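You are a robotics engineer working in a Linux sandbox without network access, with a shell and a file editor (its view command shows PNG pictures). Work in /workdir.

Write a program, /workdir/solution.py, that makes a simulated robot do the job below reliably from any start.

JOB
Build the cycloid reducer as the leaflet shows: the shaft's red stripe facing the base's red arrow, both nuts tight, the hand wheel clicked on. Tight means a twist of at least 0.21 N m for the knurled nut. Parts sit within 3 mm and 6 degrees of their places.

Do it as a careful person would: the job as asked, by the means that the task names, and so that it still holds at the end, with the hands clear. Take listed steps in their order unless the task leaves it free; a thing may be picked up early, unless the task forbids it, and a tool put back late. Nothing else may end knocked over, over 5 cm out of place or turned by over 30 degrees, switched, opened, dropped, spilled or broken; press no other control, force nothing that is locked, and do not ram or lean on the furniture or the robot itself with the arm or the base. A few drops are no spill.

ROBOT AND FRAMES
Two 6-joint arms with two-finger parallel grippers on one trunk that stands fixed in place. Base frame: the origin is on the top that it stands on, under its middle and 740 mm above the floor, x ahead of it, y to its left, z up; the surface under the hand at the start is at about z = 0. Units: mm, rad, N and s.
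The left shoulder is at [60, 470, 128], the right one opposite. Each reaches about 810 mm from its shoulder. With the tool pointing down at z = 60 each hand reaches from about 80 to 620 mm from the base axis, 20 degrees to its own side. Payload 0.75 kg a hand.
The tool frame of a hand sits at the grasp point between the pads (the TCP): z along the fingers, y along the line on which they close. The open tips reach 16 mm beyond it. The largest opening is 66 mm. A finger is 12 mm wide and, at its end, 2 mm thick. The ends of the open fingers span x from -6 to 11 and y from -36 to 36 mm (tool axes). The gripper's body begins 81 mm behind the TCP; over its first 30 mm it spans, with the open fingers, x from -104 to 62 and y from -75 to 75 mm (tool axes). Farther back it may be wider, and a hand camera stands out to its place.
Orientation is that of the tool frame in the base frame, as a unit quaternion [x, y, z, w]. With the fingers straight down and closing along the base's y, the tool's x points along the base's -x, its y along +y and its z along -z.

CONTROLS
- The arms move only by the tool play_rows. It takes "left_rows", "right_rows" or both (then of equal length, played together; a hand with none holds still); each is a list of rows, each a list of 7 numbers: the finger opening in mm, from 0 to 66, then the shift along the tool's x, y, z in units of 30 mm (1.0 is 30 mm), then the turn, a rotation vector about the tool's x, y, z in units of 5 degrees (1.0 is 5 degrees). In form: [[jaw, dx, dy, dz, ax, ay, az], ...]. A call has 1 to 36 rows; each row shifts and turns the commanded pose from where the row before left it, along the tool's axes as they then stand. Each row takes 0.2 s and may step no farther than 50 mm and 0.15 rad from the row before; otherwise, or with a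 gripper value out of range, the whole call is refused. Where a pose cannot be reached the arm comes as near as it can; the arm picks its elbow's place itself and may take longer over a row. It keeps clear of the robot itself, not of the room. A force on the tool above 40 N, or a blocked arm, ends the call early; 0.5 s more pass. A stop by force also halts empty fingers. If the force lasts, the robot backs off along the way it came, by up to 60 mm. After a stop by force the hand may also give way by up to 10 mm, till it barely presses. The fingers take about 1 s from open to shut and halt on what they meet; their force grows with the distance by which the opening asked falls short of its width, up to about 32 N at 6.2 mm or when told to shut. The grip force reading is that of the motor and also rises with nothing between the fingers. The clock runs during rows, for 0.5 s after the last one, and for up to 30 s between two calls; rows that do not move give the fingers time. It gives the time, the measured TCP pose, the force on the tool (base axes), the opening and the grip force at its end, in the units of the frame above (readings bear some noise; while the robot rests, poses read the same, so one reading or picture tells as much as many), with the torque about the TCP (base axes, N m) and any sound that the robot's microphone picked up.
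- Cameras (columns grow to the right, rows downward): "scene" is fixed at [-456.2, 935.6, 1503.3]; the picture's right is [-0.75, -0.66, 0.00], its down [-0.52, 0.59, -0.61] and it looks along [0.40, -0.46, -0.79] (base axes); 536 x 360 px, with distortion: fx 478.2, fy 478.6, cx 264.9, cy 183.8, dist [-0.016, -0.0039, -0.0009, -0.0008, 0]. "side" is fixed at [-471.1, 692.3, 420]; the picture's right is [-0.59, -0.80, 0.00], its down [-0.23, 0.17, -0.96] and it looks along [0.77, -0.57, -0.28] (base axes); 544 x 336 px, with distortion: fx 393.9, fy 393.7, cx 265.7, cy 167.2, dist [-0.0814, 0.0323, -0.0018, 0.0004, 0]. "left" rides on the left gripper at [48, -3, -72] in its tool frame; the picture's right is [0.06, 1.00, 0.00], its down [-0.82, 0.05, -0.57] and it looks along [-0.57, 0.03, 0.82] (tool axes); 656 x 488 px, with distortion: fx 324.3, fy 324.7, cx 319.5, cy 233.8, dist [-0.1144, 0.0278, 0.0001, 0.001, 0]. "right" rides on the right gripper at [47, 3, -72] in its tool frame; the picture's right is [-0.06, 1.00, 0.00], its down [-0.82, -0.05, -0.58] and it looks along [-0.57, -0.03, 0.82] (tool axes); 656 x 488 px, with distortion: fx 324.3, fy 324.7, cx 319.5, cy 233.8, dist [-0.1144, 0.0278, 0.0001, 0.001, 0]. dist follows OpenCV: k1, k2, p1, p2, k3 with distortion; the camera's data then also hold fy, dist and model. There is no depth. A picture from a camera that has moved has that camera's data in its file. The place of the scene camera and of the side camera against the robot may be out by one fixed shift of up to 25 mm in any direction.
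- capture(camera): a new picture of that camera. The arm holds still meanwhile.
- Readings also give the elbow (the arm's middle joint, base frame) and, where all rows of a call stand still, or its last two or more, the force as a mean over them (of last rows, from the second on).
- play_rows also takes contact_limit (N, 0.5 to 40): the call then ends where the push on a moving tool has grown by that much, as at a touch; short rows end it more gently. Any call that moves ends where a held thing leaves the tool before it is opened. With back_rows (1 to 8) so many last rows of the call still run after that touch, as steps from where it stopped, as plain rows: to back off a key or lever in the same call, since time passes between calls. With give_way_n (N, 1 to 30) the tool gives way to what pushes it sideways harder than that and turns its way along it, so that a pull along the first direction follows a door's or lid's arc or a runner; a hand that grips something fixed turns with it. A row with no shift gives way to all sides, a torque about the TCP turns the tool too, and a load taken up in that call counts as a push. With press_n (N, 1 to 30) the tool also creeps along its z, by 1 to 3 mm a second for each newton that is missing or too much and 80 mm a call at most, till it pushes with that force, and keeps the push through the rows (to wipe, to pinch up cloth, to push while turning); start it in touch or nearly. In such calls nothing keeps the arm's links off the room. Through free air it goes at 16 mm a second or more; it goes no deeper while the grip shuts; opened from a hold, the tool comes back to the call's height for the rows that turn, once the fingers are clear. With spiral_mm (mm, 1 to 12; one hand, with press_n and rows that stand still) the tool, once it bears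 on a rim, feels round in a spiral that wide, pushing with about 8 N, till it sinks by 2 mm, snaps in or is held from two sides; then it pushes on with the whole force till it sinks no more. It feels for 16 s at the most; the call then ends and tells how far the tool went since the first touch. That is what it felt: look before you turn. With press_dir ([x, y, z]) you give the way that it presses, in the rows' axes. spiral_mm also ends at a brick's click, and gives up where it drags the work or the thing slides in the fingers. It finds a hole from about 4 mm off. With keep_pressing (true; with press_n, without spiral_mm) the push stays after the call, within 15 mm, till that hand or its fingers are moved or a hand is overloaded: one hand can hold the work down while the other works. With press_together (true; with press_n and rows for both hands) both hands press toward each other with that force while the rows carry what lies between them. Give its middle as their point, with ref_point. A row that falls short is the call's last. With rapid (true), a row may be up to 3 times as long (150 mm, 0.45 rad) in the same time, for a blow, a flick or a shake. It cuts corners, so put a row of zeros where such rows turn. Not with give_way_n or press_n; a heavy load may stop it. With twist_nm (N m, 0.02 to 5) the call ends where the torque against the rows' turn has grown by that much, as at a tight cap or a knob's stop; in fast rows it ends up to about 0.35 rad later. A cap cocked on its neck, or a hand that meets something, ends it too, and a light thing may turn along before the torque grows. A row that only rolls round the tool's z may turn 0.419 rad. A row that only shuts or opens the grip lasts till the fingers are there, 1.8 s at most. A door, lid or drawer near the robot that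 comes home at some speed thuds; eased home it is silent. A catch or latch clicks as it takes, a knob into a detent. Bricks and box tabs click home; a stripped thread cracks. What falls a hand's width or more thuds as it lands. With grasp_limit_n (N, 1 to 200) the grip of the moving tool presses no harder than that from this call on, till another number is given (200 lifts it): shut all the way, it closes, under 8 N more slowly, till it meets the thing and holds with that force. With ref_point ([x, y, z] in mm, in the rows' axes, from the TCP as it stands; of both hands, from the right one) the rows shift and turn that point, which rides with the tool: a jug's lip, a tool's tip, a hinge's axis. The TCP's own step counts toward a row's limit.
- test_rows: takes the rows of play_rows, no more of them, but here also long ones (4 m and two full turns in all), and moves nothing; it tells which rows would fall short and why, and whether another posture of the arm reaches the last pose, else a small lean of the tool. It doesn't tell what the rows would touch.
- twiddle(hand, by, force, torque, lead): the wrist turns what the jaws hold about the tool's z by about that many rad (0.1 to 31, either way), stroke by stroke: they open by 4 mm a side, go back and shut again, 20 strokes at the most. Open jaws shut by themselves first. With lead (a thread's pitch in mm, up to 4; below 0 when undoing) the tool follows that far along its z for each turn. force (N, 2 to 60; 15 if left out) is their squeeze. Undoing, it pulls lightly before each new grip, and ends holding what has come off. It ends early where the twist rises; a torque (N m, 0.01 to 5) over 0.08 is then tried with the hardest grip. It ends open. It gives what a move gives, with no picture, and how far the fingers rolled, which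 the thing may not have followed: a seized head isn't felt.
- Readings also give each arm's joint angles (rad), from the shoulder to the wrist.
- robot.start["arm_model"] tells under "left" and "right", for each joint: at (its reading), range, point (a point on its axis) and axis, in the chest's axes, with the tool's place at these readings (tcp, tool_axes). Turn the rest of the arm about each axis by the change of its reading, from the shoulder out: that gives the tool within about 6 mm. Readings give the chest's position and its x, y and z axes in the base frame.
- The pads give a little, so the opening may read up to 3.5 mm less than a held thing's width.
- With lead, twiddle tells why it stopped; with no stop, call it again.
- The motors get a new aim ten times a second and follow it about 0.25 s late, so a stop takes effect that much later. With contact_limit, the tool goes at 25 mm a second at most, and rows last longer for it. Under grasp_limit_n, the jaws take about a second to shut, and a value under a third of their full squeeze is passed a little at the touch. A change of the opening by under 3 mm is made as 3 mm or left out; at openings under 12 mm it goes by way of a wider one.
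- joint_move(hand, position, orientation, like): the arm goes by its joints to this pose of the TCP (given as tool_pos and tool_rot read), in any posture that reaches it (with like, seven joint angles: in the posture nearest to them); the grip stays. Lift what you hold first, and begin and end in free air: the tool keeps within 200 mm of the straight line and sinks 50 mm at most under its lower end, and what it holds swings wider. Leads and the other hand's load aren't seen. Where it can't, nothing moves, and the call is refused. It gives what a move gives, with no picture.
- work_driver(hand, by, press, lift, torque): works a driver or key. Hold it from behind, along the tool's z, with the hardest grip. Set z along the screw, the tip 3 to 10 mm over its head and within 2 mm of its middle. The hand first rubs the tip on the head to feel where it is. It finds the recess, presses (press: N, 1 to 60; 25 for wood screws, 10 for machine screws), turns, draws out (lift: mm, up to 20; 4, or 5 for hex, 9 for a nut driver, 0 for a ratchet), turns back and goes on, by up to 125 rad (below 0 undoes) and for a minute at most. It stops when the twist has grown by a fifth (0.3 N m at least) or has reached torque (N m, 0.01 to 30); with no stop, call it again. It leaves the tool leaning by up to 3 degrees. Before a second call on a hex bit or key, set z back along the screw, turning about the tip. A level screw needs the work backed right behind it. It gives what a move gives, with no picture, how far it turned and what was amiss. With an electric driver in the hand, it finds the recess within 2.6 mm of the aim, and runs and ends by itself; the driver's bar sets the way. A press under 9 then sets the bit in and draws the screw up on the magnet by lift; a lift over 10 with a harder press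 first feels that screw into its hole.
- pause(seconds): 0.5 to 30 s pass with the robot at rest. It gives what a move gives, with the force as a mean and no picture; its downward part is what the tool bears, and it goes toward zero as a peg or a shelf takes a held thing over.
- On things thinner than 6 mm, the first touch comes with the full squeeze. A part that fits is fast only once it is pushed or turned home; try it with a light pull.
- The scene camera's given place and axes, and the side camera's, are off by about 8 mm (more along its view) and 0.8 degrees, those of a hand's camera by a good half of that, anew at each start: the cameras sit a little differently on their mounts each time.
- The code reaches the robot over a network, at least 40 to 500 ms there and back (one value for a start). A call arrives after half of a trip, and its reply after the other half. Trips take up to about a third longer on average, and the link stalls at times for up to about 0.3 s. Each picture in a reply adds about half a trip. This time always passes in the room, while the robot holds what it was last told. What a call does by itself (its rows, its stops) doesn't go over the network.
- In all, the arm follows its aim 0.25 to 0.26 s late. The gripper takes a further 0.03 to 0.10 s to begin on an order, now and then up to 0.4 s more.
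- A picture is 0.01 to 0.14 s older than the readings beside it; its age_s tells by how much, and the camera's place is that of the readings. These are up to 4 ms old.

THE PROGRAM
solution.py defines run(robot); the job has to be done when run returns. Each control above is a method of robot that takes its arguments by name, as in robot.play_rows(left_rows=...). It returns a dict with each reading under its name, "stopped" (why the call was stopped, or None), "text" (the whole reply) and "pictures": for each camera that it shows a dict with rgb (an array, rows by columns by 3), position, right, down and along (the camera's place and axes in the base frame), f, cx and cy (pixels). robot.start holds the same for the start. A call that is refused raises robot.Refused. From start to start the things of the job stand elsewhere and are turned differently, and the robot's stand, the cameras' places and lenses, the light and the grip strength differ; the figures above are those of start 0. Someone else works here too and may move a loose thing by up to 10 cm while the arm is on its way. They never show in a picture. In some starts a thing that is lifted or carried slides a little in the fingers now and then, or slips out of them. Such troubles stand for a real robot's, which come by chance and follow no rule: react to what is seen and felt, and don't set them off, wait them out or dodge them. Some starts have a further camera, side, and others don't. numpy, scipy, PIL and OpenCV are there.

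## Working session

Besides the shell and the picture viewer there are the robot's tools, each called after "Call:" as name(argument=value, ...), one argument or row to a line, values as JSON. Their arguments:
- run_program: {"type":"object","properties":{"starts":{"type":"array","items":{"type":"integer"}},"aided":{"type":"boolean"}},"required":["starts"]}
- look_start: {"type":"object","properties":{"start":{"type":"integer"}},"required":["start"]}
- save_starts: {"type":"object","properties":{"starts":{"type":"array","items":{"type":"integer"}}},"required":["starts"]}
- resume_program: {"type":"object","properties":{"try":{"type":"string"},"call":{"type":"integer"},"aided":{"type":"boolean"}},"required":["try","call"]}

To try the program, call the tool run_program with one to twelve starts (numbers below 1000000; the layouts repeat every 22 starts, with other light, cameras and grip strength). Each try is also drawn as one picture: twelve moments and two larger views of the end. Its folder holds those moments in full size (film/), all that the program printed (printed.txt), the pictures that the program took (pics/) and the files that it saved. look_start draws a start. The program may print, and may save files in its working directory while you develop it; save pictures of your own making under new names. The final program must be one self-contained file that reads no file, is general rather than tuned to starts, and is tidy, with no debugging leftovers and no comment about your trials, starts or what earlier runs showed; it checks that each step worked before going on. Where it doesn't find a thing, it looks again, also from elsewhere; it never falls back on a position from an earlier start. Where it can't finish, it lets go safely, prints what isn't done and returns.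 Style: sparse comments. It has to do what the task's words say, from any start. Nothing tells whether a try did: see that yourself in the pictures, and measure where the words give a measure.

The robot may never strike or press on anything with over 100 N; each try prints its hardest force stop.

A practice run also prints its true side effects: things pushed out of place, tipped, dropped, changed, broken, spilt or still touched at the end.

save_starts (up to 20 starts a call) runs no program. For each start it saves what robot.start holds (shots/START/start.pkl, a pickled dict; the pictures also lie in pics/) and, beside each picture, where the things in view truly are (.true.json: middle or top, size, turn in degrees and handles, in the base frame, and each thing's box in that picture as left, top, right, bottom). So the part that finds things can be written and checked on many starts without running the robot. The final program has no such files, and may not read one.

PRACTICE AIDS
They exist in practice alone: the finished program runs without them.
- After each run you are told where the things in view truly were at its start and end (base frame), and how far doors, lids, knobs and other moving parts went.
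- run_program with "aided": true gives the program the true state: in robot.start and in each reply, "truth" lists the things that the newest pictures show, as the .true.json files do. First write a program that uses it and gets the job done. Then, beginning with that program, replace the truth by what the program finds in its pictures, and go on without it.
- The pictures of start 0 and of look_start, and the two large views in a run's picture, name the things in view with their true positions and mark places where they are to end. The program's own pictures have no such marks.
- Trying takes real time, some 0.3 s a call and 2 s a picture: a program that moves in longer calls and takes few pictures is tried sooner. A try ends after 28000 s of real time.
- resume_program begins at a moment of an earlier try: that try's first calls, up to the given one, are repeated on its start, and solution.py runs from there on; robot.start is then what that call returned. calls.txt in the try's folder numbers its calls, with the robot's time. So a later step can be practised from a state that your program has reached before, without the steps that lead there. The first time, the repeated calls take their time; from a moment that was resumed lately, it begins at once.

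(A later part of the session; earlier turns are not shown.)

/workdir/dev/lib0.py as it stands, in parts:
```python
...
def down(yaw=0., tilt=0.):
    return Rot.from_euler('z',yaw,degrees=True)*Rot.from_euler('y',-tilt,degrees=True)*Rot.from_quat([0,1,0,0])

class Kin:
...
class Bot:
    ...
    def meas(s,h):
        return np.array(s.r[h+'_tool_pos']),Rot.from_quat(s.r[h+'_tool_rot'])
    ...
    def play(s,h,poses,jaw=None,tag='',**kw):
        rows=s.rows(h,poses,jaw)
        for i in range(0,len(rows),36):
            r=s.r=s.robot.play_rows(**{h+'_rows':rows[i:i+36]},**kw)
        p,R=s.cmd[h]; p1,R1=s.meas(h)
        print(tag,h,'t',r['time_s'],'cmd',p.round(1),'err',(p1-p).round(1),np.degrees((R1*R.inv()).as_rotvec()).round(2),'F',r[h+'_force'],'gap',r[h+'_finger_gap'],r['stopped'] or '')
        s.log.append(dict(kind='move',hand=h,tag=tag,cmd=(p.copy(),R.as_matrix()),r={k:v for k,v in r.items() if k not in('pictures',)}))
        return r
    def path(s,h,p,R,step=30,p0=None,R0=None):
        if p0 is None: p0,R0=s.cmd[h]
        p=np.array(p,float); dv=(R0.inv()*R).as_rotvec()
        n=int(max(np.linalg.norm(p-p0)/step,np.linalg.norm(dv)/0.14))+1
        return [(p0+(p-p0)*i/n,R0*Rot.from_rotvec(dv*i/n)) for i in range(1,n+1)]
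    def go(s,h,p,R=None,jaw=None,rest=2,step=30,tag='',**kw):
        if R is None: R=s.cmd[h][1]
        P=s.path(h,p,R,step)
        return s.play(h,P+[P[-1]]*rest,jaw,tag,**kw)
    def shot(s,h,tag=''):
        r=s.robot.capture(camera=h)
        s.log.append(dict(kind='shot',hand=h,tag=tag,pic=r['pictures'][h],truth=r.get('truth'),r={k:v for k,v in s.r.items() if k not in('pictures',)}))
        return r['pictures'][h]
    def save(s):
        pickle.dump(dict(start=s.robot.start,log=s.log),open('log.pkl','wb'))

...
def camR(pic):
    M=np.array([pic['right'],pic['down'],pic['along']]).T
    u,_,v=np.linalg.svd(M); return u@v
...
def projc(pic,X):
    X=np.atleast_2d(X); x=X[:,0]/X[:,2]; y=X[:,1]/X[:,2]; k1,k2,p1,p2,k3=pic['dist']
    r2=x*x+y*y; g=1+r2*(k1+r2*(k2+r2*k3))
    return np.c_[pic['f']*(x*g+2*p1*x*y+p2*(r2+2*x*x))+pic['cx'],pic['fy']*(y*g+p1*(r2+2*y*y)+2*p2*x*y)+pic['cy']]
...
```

Call:
run_program(
  starts=[8],
  aided=true,
)

```text
start 8: the program ran to its end; ended at 109 s after 91 calls; force stops 0; side effects: none; picture: runs/006_start8/film.png
truly, at the start (base frame, mm): reducer base middle [179.0, 25.0, 44.0], turned -90.0 degrees; ball bearing middle [346.0, 49.0, 9.0], turned -28.0 degrees; cam shaft middle [360.0, 118.0, 44.0], turned 70.0 degrees; brass roller middle [64.0, -77.0, 9.0], turned -128.0 degrees; brass roller middle [132.0, -207.0, 9.0], turned -129.0 degrees; brass roller middle [324.0, -13.0, 9.0], turned -60.0 degrees; brass roller middle [407.0, -141.0, 9.0], turned 12.0 degrees; brass roller middle [123.0, -250.0, 9.0], turned -80.0 degrees; brass roller middle [186.0, -269.0, 9.0], turned -120.0 degrees; brass roller middle [362.0, -291.0, 9.0], turned 86.0 degrees; brass roller middle [233.0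, -156.0, 9.0], turned -92.0 degrees; cam bush middle [129.0, 259.0, 12.0], turned 57.0 degrees; lobed disc middle [237.0, 369.0, 12.0], turned 9.0 degrees; spacer tube middle [190.0, 166.0, 24.0], turned -60.0 degrees; spacer tube middle [-44.0, 144.0, 24.0], turned 135.0 degrees; bridge bar middle [290.0, -210.0, 17.0], turned -90.0 degrees
truly, at the end (base frame, mm): reducer base middle [179.0, 25.0, 44.0], turned -90.0 degrees; ball bearing middle [346.0, 49.0, 9.0], turned -28.0 degrees; cam shaft middle [413.0, 76.0, 12.0], turned 47.0 degrees; brass roller middle [64.0, -77.0, 9.0], turned -128.0 degrees; brass roller middle [132.0, -207.0, 9.0], turned -129.0 degrees; brass roller middle [324.0, -13.0, 9.0], turned -60.0 degrees; brass roller middle [407.0, -141.0, 9.0], turned 12.0 degrees; brass roller middle [123.0, -250.0, 9.0], turned -80.0 degrees; brass roller middle [186.0, -269.0, 9.0], turned -120.0 degrees; brass roller middle [362.0, -291.0, 9.0], turned 86.0 degrees; brass roller middle [233.0, -156.0, 9.0], turned -92.0 degrees; cam bush middle [129.0, 259.0, 12.0], turned 57.0 degrees; lobed disc middle [237.0, 369.0, 12.0], turned 9.0 degrees; spacer tube middle [190.0, 166.0, 24.0], turned -60.0 degrees; spacer tube middle [-44.0, 144.0, 24.0], turned 135.0 degrees; bridge bar middle [290.0, -210.0, 17.0], turned -90.0 degrees
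r [ 2.5 -3.3  4.2] [-0.57 -0.73 -0.  ] F [1.1, -3.6, 7.0] gap 66.0 
 left t 65.5 cmd [ 62. 101. 170.] err [  2.6   0.8 -11.1] [ 1.62 -0.65  0.16] F [-0.4, 2.9, -9.9] gap 66.0 
base left t 68.1 cmd [179.  25. 170.] err [0.8 0.9 1.5] [-0.09 -0.33 -0.38] F [-5.5, 19.1, -7.9] gap 66.0 
base left t 69.9 cmd [174.7  27.5 105. ] err [ 4.4 -0.8  6. ] [-0.62 -0.55 -0.13] F [1.7, -4.2, 6.3] gap 66.0 
base left t 71.8 cmd [140.   47.5 105. ] err [ 3.7 -0.3 -7.7] [ 1.31 -0.47  0.14] F [-0.3, -17.3, -1.0] gap 66.0 
 left t 73.8 cmd [179.  25. 170.] err [ 0.5 -0.2 -0.9] [ 0.1  -0.5  -0.02] F [-6.5, 19.6, -8.0] gap 66.0 
 left t 77.2 cmd [250. 350. 250.] err [ 2.  -0.5 -1.4] [-0.23 -0.   -0.34] F [7.2, -6.9, 4.5] gap 66.0 
nut1 right t 79.4 cmd [ 356. -194.  170.] err [-2.3 -3.8  3.1] [ 0.23  0.34 -0.11] F [-10.5, -10.2, -3.8] gap 66.0 
nut1 right t 81.6 cmd [ 351. -194.   50.] err [1.5 1.3 7.2] [ 0.8  -0.34 -0.11] F [3.3, 2.0, 6.0] gap 66.0 
nut1 right t 83.5 cmd [ 311. -194.   75.] err [ 1.5 -0.2 -3.1] [-0.41  0.45 -0.23] F [7.3, 11.9, -3.1] gap 66.0 
 right t 85.5 cmd [ 356. -194.  170.] err [-3.4 -1.6  3. ] [ 0.57 -0.34  0.11] F [-11.5, -10.3, -5.9] gap 66.0 
bar right t 87.1 cmd [ 290. -210.  170.] err [ 2.3  0.6 -2.7] [-0.23  0.46  0.  ] F [11.4, 10.6, 4.2] gap 66.0 
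bar right t 89.1 cmd [ 285. -210.   57.] err [3.1 1.2 8. ] [ 1.03 -0.69  0.11] F [3.2, 0.6, 6.8] gap 66.0 
bar right t 91.0 cmd [ 245. -210.   75.] err [ 2.3  2.1 -0.4] [-0.22  0.2  -0.06] F [6.9, 11.5, -3.2] gap 66.0 
 right t 93.0 cmd [ 290. -210.  170.] err [-2.3 -2.   1.8] [ 0.57 -0.46  0.  ] F [-9.4, -8.9, -6.1] gap 66.0 
roller right t 94.6 cmd [ 233. -156.  170.] err [-0.6 -2.2  2.5] [ 0.57 -0.46 -0.11] F [-6.2, -12.4, -5.7] gap 66.0 
roller right t 96.6 cmd [ 228. -156.   53.] err [3.8 2.9 7.2] [ 0.8  -0.57 -0.11] F [2.3, 2.6, 6.9] gap 66.0 
roller right t 98.6 cmd [ 188. -156.   75.] err [ 2.3  1.6 -0.6] [ 0.03 -0.13 -0.11] F [2.3, 12.9, -4.3] gap 66.0 
 right t 100.5 cmd [ 233. -156.  170.] err [-1.4 -2.5  3.1] [ 0.57 -0.8   0.23] F [-7.8, -10.9, -6.0] gap 66.0 
base right t 102.9 cmd [179.  25. 170.] err [ 3.4 -0.5  2.6] [ 0.34 -0.57  0.11] F [-4.7, -24.2, -9.5] gap 66.0 
base right t 104.7 cmd [174.  25. 105.] err [3.6 0.7 7.2] [ 0.69 -0.69  0.  ] F [1.8, 2.5, 6.5] gap 66.0 
base right t 106.7 cmd [134.  25. 105.] err [ 2.1  2.5 -1.2] [-0.03 -0.74  0.11] F [0.6, 11.0, 1.6] gap 66.0 
 right t 108.6 cmd [179.  25. 170.] err [-0.5  0.4  3.8] [ 0.23 -0.8   0.  ] F [-6.9, -25.6, -9.3] gap 66.0
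```

```bash
cd /workdir; cat > dev/mont.py <<'EOF'
import cv2, numpy as np, pickle, sys
def mont(ims,cols,out='/workdir/tmp/m.png',labels=None):
    h=max(i.shape[0] for i in ims); w=max(i.shape[1] for i in ims)
    rows=(len(ims)+cols-1)//cols
    M=np.zeros((rows*h,cols*w,3),np.uint8)
    for k,i in enumerate(ims):
        i=np.ascontiguousarray(i)
        if labels: cv2.putText(i,str(labels[k]),(4,14),0,0.5,(0,255,255),1)
        M[k//cols*h:k//cols*h+i.shape[0],k%cols*w:k%cols*w+i.shape[1]]=i
    cv2.imwrite(out,M)
EOF
cat > tmp/a.py <<'EOF'
import sys; sys.path.insert(0,'dev')
from mont import *
d=pickle.load(open('runs/006_start8/log.pkl','rb'))
S=[l for l in d['log'] if l['kind']=='shot' and not l['tag'].endswith('high')]
ims=[cv2.resize(cv2.rotate(l['pic']['rgb'][0:330,150:490,::-1].copy(),cv2.ROTATE_180),None,fx=1.15,fy=1.15,interpolation=cv2.INTER_CUBIC) for l in S]
mont(ims,5,labels=[l['tag'] for l in S])
EOF
python3 tmp/a.py
```

```text
(no output)
```

View /workdir/tmp/m.png

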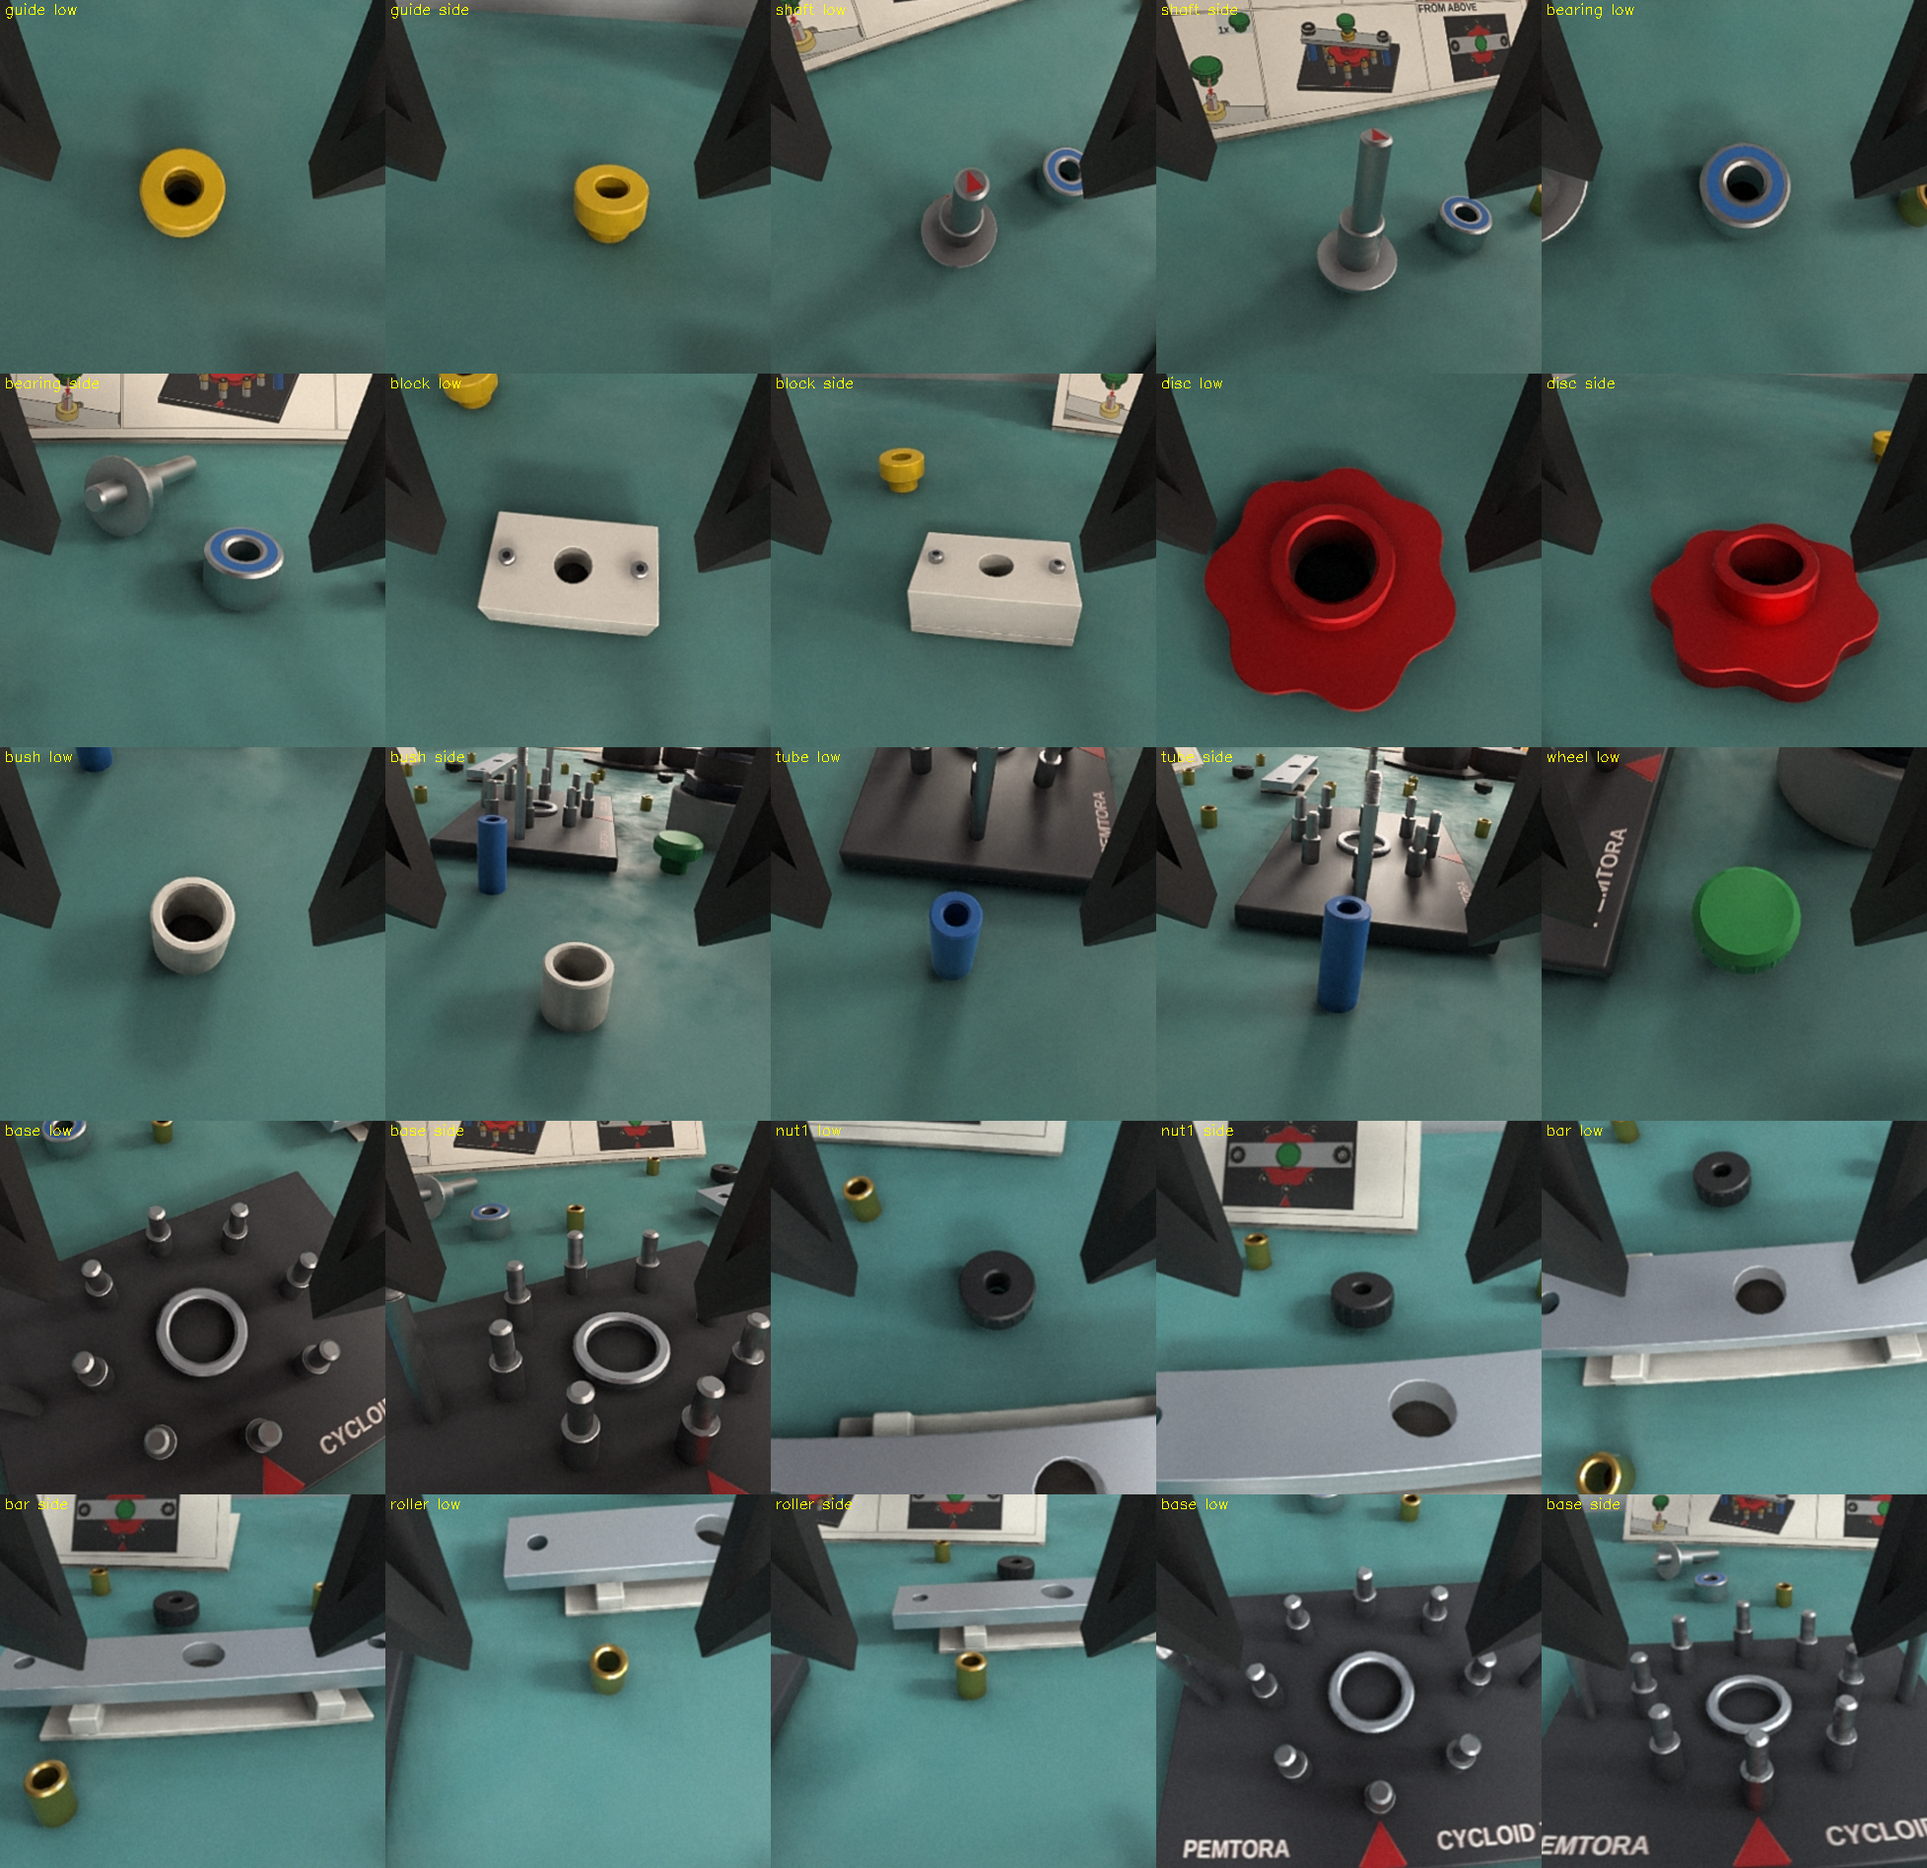

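```bash
cd /workdir; cat > tmp/a.py <<'EOF'
import sys; sys.path.insert(0,'dev')
from mont import *
d=pickle.load(open('runs/006_start8/log.pkl','rb'))
S=[l for l in d['log'] if l['kind']=='shot']
print([(i,l['tag']) for i,l in enumerate(S) if 'base' in l['tag'] or 'tube' in l['tag']])
ims=[cv2.resize(S[i]['pic']['rgb'][0:300,:,::-1].copy(),None,fx=1.5,fy=1.5,interpolation=cv2.INTER_CUBIC) for i in (23,24,25,35,36,37,18,20)]
ims=[(255*(i/255.)**0.6).astype(np.uint8) for i in ims]
mont(ims,2)
EOF
python3 tmp/a.py
```

```text
[(18, 'tube high'), (19, 'tube low'), (20, 'tube side'), (23, 'base high'), (24, 'base low'), (25, 'base side'), (35, 'base high'), (36, 'base low'), (37, 'base side')]
```

View /workdir/tmp/m.png

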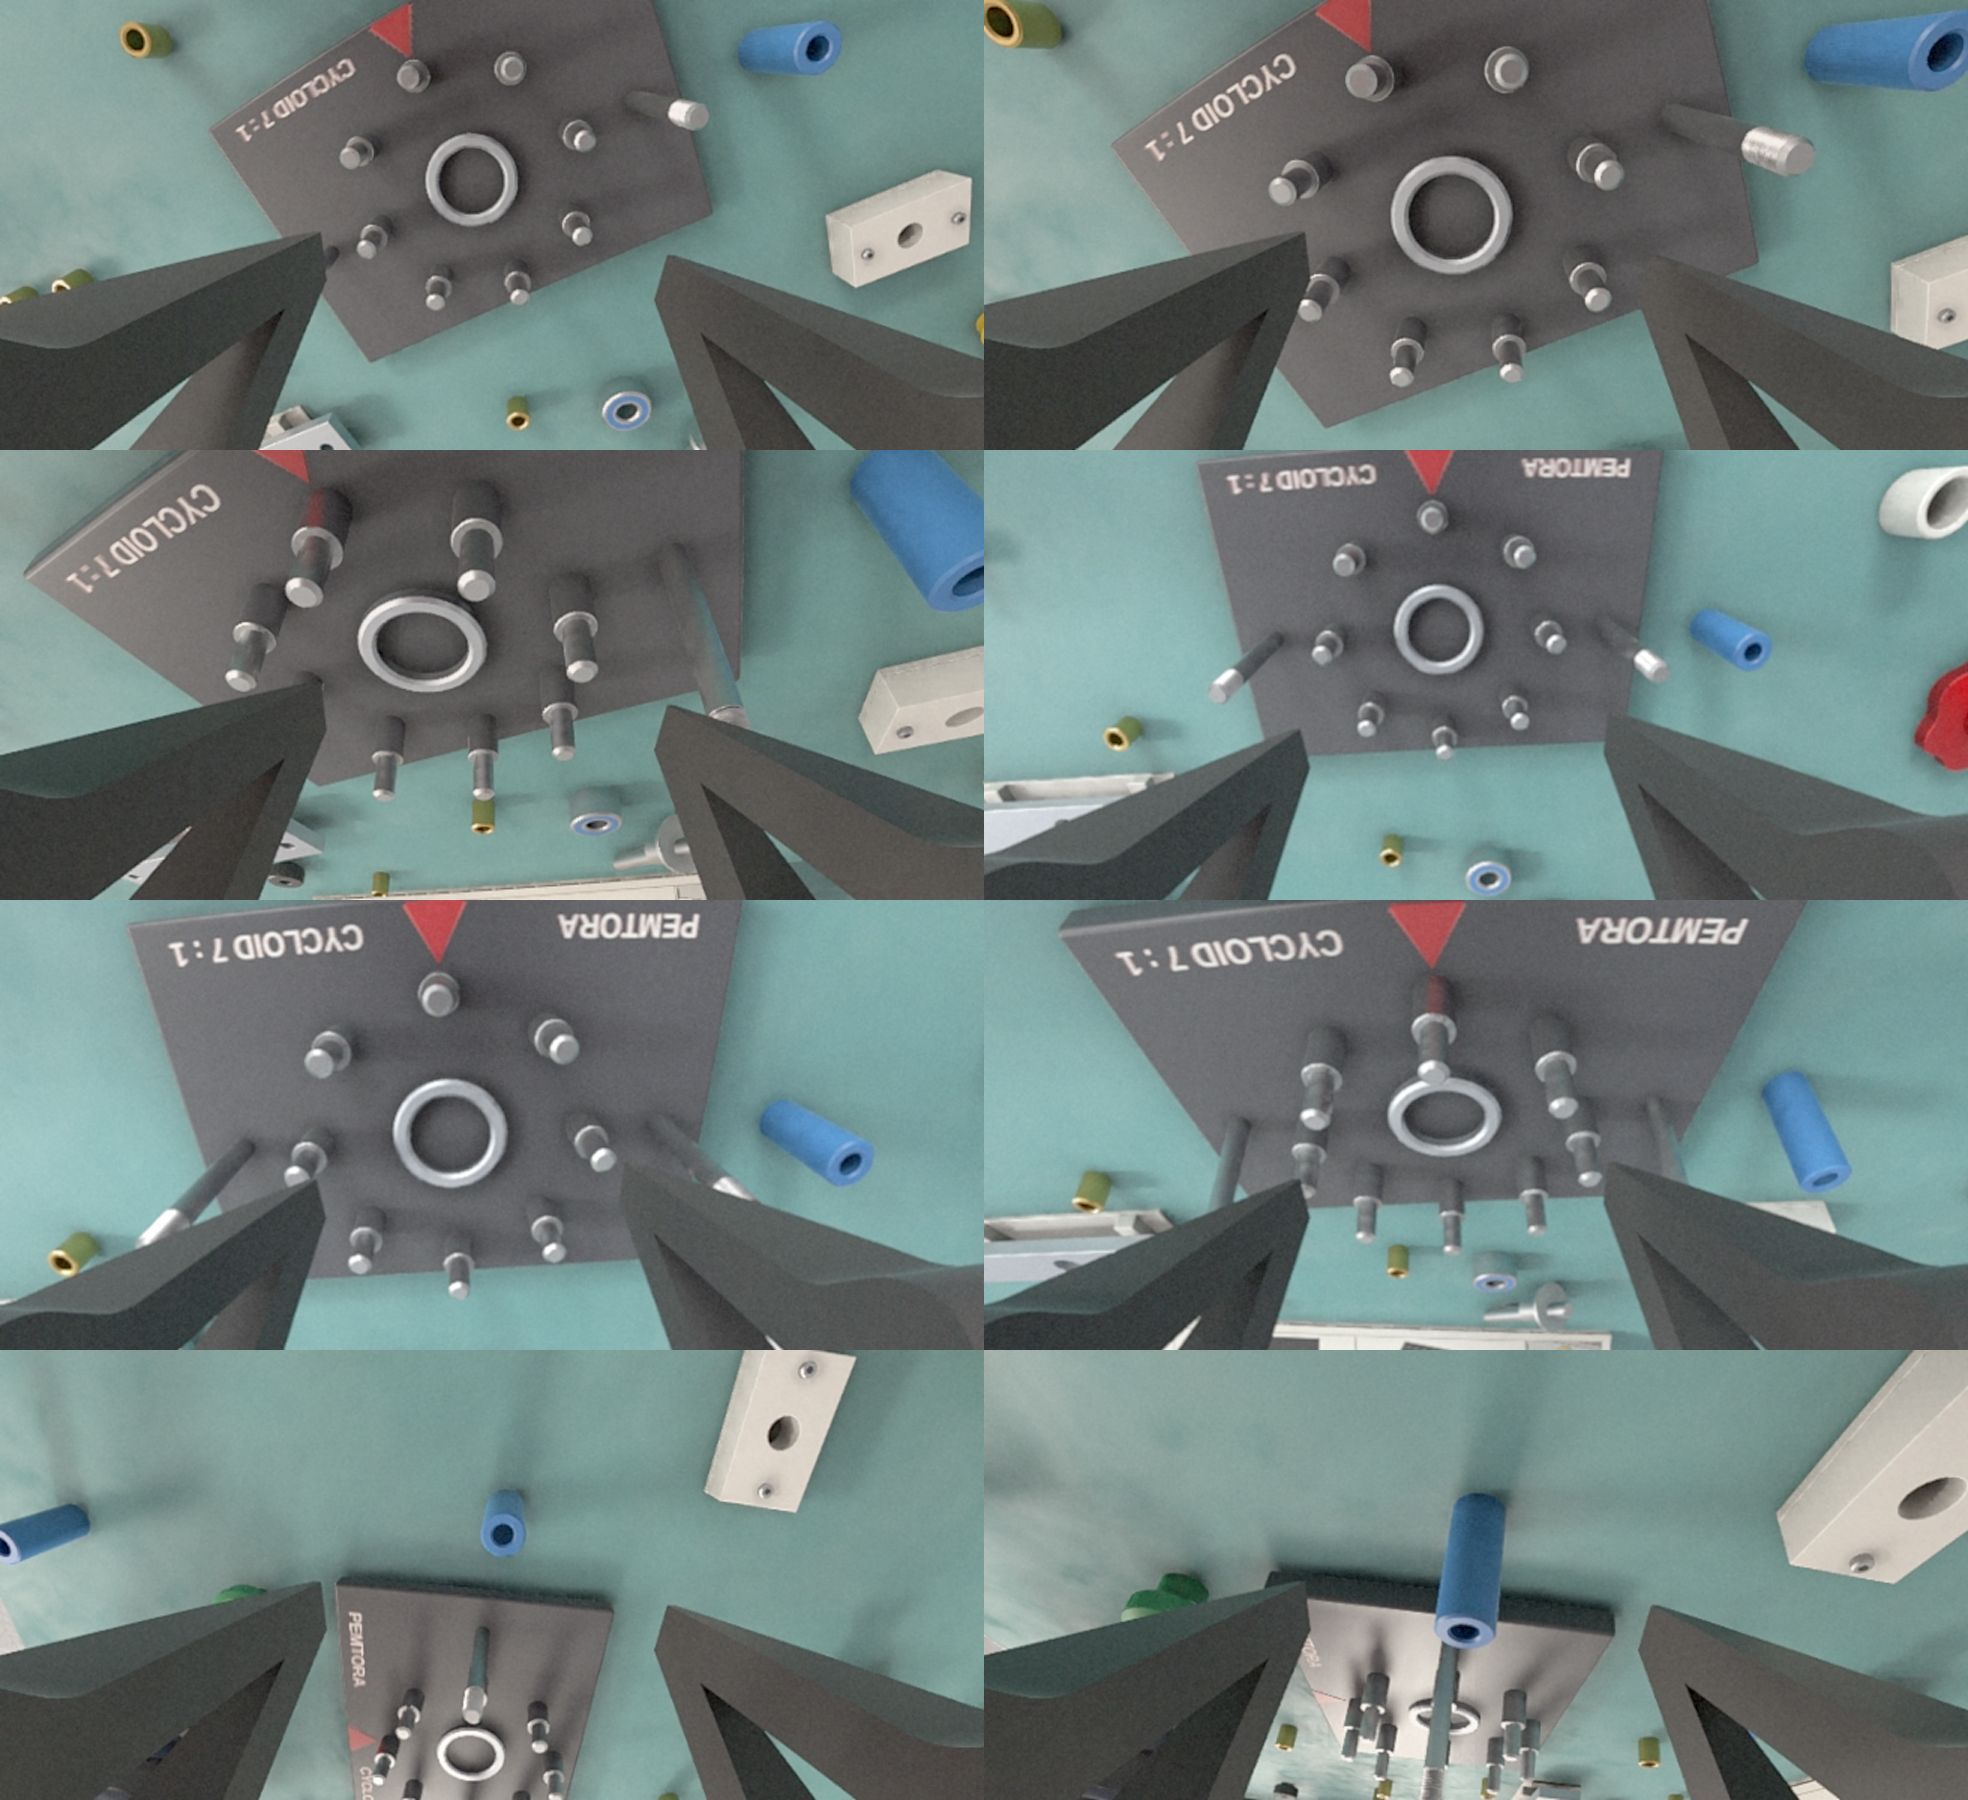

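```bash
cd /workdir; cat > tmp/a.py <<'EOF'
import sys; sys.path.insert(0,'dev')
from lib0 import *
from scipy.optimize import least_squares
np.set_printoptions(precision=2,suppress=True,linewidth=200)
d=pickle.load(open('runs/006_start8/log.pkl','rb'))
S=[l for l in d['log'] if l['kind']=='shot']
A={35:((984,450),{'p270':(1432,517),'p225':(1524,553),'p180':(1556,643),'p135':(1520,719),'p90':(1444,749),'p45':(1366,725),'p0':(1323,654),'p315':(1347,563),'r':(1438,629),'t0':(1218,692),'t180':(1658,673),'c+-':(1198,461),'a':(1432,494)}),
36:((0,900),{'p270':(437,997),'p225':(564,1046),'p180':(602,1158),'p135':(553,1251),'p90':(458,1289),'p45':(359,1263),'p0':(297,1176),'p315':(319,1061),'r':(450,1133),'c+-':(129,927),'a':(438,963)}),
37:((984,900),{'p270':(1435,1072),'p225':(1563,1108),'p180':(1588,1179),'p135':(1537,1230),'p90':(1452,1249),'p45':(1365,1236),'p315':(1316,1119),'s270':(1434,1028),'s225':(1555,1063),'s315':(1321,1076),'s90':(1450,1214),'r':(1444,1115),'c+-':(1060,936),'b+-':(1072,912),'a':(1432,969)}),
23:((0,0),{'p270':(409,77),'p225':(511,68),'p180':(586,139),'p135':(582,235),'p90':(519,296),'p45':(436,299),'p0':(366,248),'p315':(350,156),'r':(472,179),'c+-':(209,130),'c++':(372,362),'c-+':(712,212),'t180':(697,117),'a':(410,58)}),
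24:((984,0),{'p270':(1362,78),'p225':(1509,71),'p180':(1608,174),'p135':(1598,298),'p90':(1511,372),'p45':(1402,376),'p0':(1310,309),'p315':(1282,190),'r':(1451,214),'c+-':(1112,145),'c++':(1326,427),'c-+':(1758,262),'t180':(1796,158),'a':(1370,53)}),
25:((0,450),{'p270':(303,594),'p225':(478,585),'p180':(582,671),'p135':(564,752),'p90':(483,795),'p45':(383,794),'p315':(240,680),'r':(422,643),'c+-':(24,575),'s270':(318,543),'s225':(476,538),'s180':(576,625)})}
Rb=Rot.from_euler('z',-90,degrees=True); pb=np.array([179,25,0.])
def pt(n,g):
    Rp,zp,zs,zr,zt,Rs,ya=g
    if n[0] in 'pst':
        a=np.radians(int(n[1:])); R,z={'p':(Rp,zp),'s':(Rp,zs),'t':(Rs,88)}[n[0]]
        return [R*np.cos(a),R*np.sin(a),z]
    if n=='r': return [0,0,zr]
    if n=='a': return [0,ya,zt]
    return [100*(1 if n[1]=='+' else -1),72*(1 if n[2]=='+' else -1),zt if n[0]=='c' else 0]
def res(x):
    out=[]
    for j,(i,(o,pts)) in enumerate(A.items()):
        pic=S[i]['pic']; c=x[7+6*j:13+6*j]
        R=Rot.from_rotvec(np.radians(c[3:])).as_matrix()@camR(pic); p=pic['position']+c[:3]
        X=Rb.apply([pt(n,x[:7]) for n in pts])+pb
        uv=(np.array(list(pts.values()))-o+0.5)/1.5-0.5
        out.append((projc(pic,(X-p)@R)-uv).ravel())
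    return np.concatenate(out)
r=least_squares(res,np.r_[48,45,30,15,10,80,-55,np.zeros(36)])
print(r.x[:7],np.std(r.fun)); print(r.x[7:].reshape(-1,6))
EOF
python3 tmp/a.py
```

```text
[ 48.52  51.67  34.18  21.63  11.75  78.5  -53.98] 1.119910109760005
[[-18.61   4.28   5.98   1.36   0.12   1.96]
 [-13.59   3.39   7.7    1.83   1.22   1.52]
 [-15.35  -0.18   4.76   1.15   2.61   1.73]
 [ -5.37   3.63   2.48   1.26   1.42   0.72]
 [ -1.06   3.01   3.05   1.27   1.91   1.51]
 [  7.71   2.87   2.15   2.29   1.95   3.72]]
```

```bash
cd /workdir; cat > tmp/a.py <<'EOF'
import sys; sys.path.insert(0,'dev')
from mont import *
d=pickle.load(open('runs/006_start8/log.pkl','rb'))
S=[l for l in d['log'] if l['kind']=='shot']
def crop(i,x,y,w=130,h=130,k=3.6):
    im=S[i]['pic']['rgb'][y:y+h,x:x+w,::-1].copy()
    im=cv2.resize(im,None,fx=k,fy=k,interpolation=cv2.INTER_CUBIC)
    return cv2.rotate((255*(im/255.)**0.7).astype(np.uint8),cv2.ROTATE_180)
ims=[crop(25,240,20),crop(25,130,40),crop(24,430,30),crop(20,260,170),crop(5,230,70,130,155,3.0),crop(8,330,160),crop(8,210,100),crop(2,220,90),crop(28,240,100),crop(34,230,110),crop(17,160,180),crop(22,240,110)]
mont(ims,4)
EOF
python3 tmp/a.py
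```

```text
(no output)
```

View /workdir/tmp/m.png

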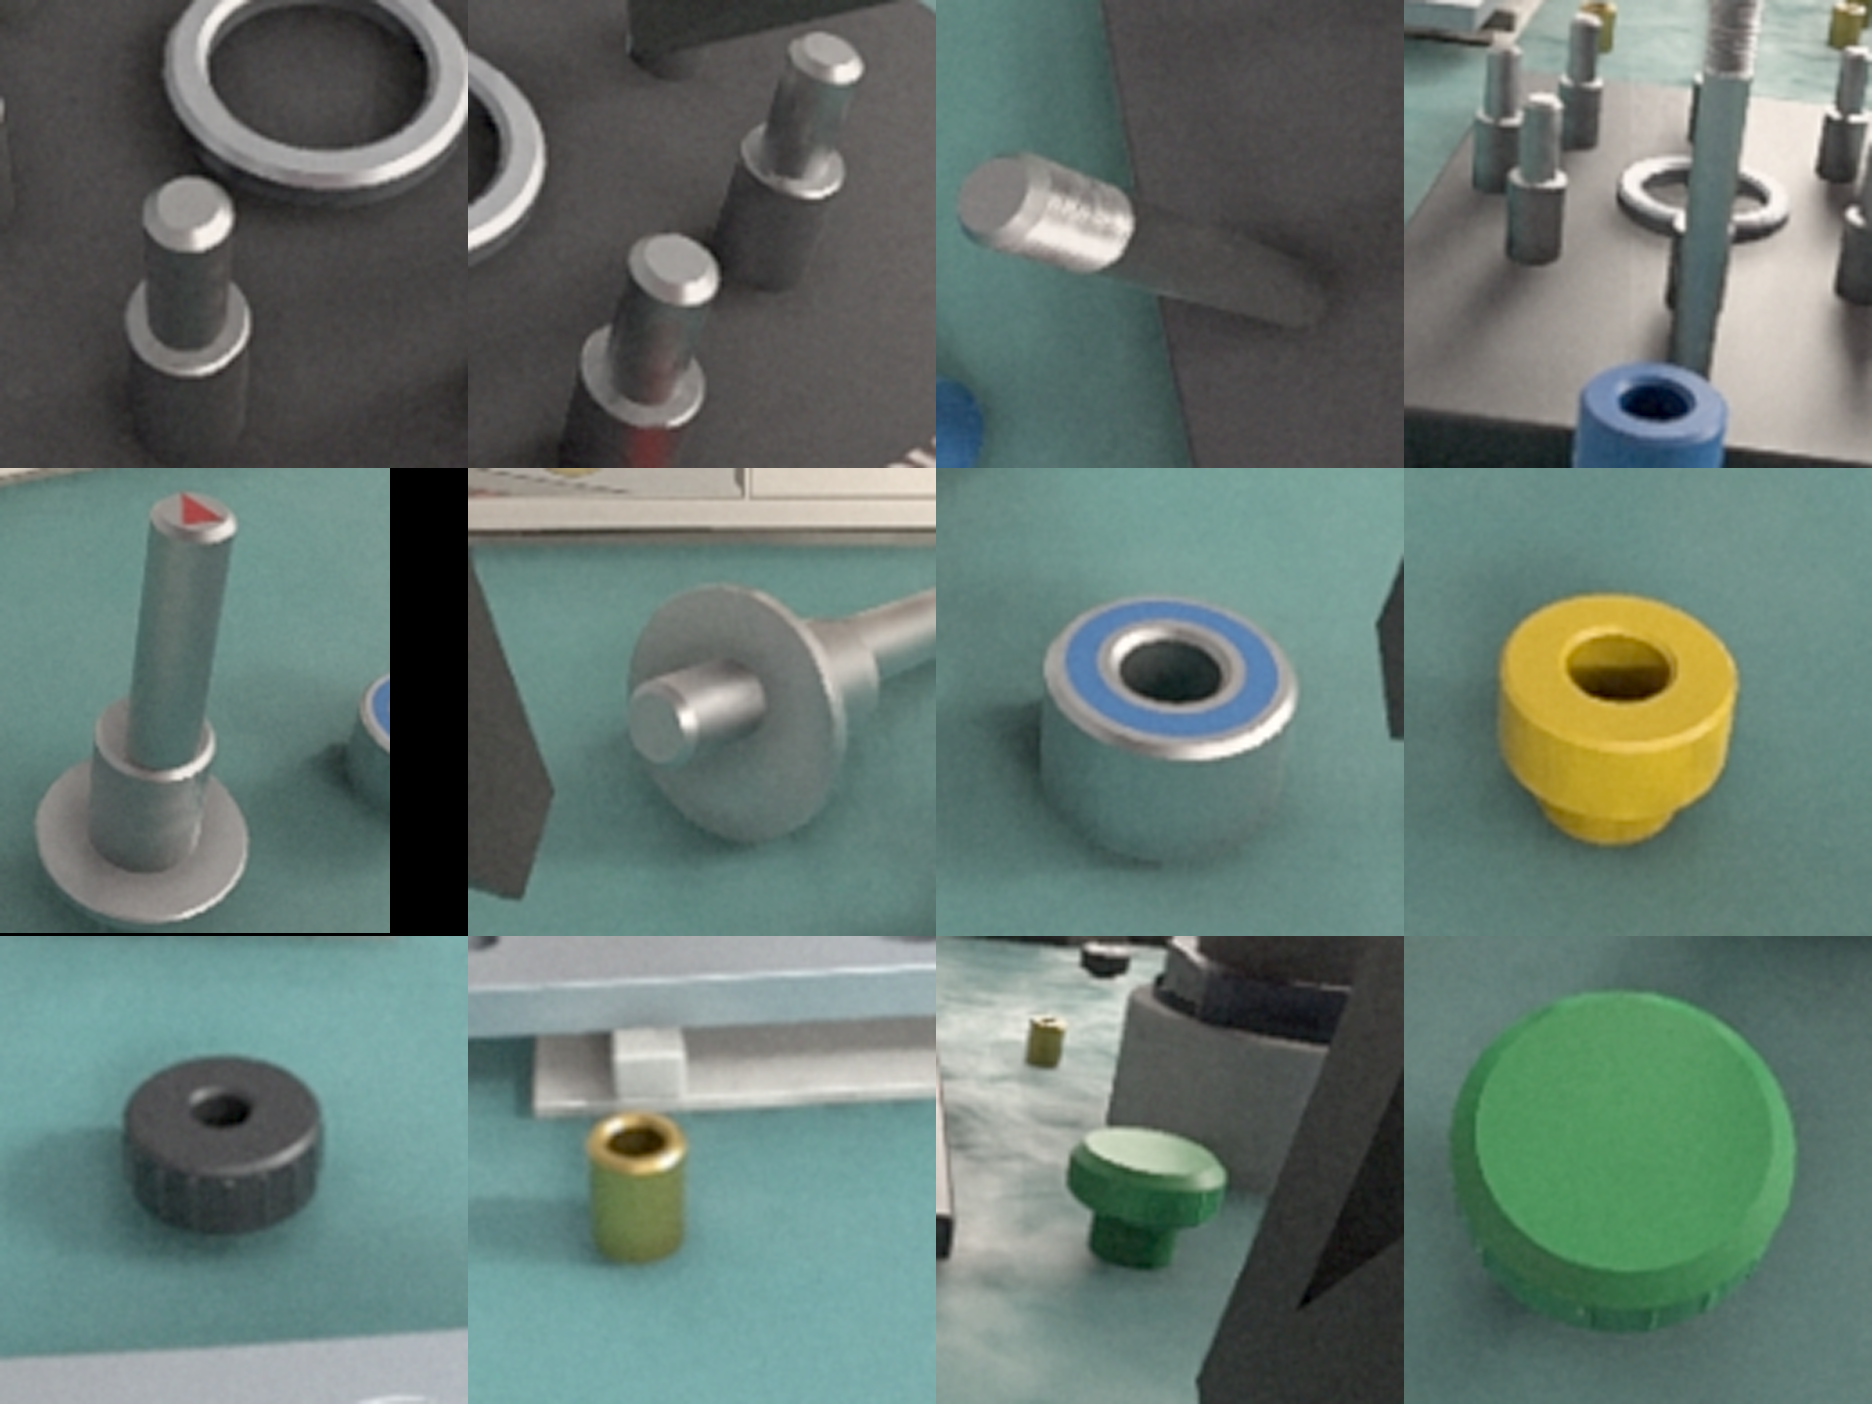

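```bash
cd /workdir; python3 - <<'EOF'
s=open('dev/lib0.py').read()
s=s.replace("""        print(tag,h,'t',r""","""        if s.verbose: print(tag,h,'t',r""").replace("        s.n=0\n","        s.n=0; s.verbose=True\n")
open('dev/lib0.py','w').write(s)
EOF
cat > solution.py <<'EOF'
import sys; sys.path.insert(0,'/workdir/dev')
from lib0 import *
def run(robot):
    b=Bot(robot); b.verbose=False
    rng=np.random.default_rng(1)
    B=np.array(robot.start['truth'][0]['centre']); B[2]=30
    home={'left':[250,380,260],'right':[250,-380,260]}
    b.go('right',home['right'],down()); b.go('left',home['left'],down())
    for h,sg in (('left',1),('right',-1)):
        k=Kin(robot.start,h)
        for jaw in (66,50,36,24,14,0,66):
            b.play(h,[b.cmd[h]]*6,jaw); b.shot(h,'jaw')
        for x,y,z,yaw,t in [(120,250,250,-60,0),(300,230,250,0,0),(400,400,250,0,0),(380,150,200,-30,0),(200,200,160,-30,0),(330,330,160,20,0)]:
            b.go(h,[x,sg*y,z],down(sg*yaw,t-10)); b.shot(h,'wide')
        n=0
        while n<22:
            R=down(-sg*rng.uniform(-20,110),rng.uniform(-25,15))*Rot.from_euler('x',rng.uniform(-15,15),degrees=True)
            d=rng.uniform(190,330)
            v=np.array([rng.uniform(-0.4,0.1),rng.uniform(-.3,.3),1.]); v/=np.linalg.norm(v)
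            p=B-R.apply(np.array([48,0,-72])+v*d)
            if p[2]<140 or np.hypot(p[0],p[1])<170 or p[0]>380 or np.linalg.norm(p[:2]-[60,sg*470])>560: continue
            n+=1
            r=b.go(h,p,R)
            e=np.linalg.norm(b.meas(h)[0]-p)
            if e>18: print('SHORT',e,[l for l in r['text'].split('\n') if not l.startswith(('left_','right_','chest'))]); b.cmd[h]=b.meas(h)
            b.shot(h,'base')
        P=B+[0,0,100]
        b.go(h,P+[0,0,50],down(-sg*30))
        for dlt in ([0,0,25],[20,0,0],[-20,0,0],[0,20,0],[0,-20,0],[0,0,-15]):
            b.go(h,P+dlt); b.go(h,P); b.shot(h,'same')
        for a in ([8,0,0],[-8,0,0],[0,8,0],[0,-8,0],[0,0,8],[0,0,-8]):
            b.go(h,P,down(-sg*30)*Rot.from_rotvec(np.radians(a))); b.go(h,P,down(-sg*30)); b.shot(h,'same')
        b.go(h,P+[0,0,100])
        b.go(h,home[h],down())
    b.save()
EOF
```

```text
(no output)
```

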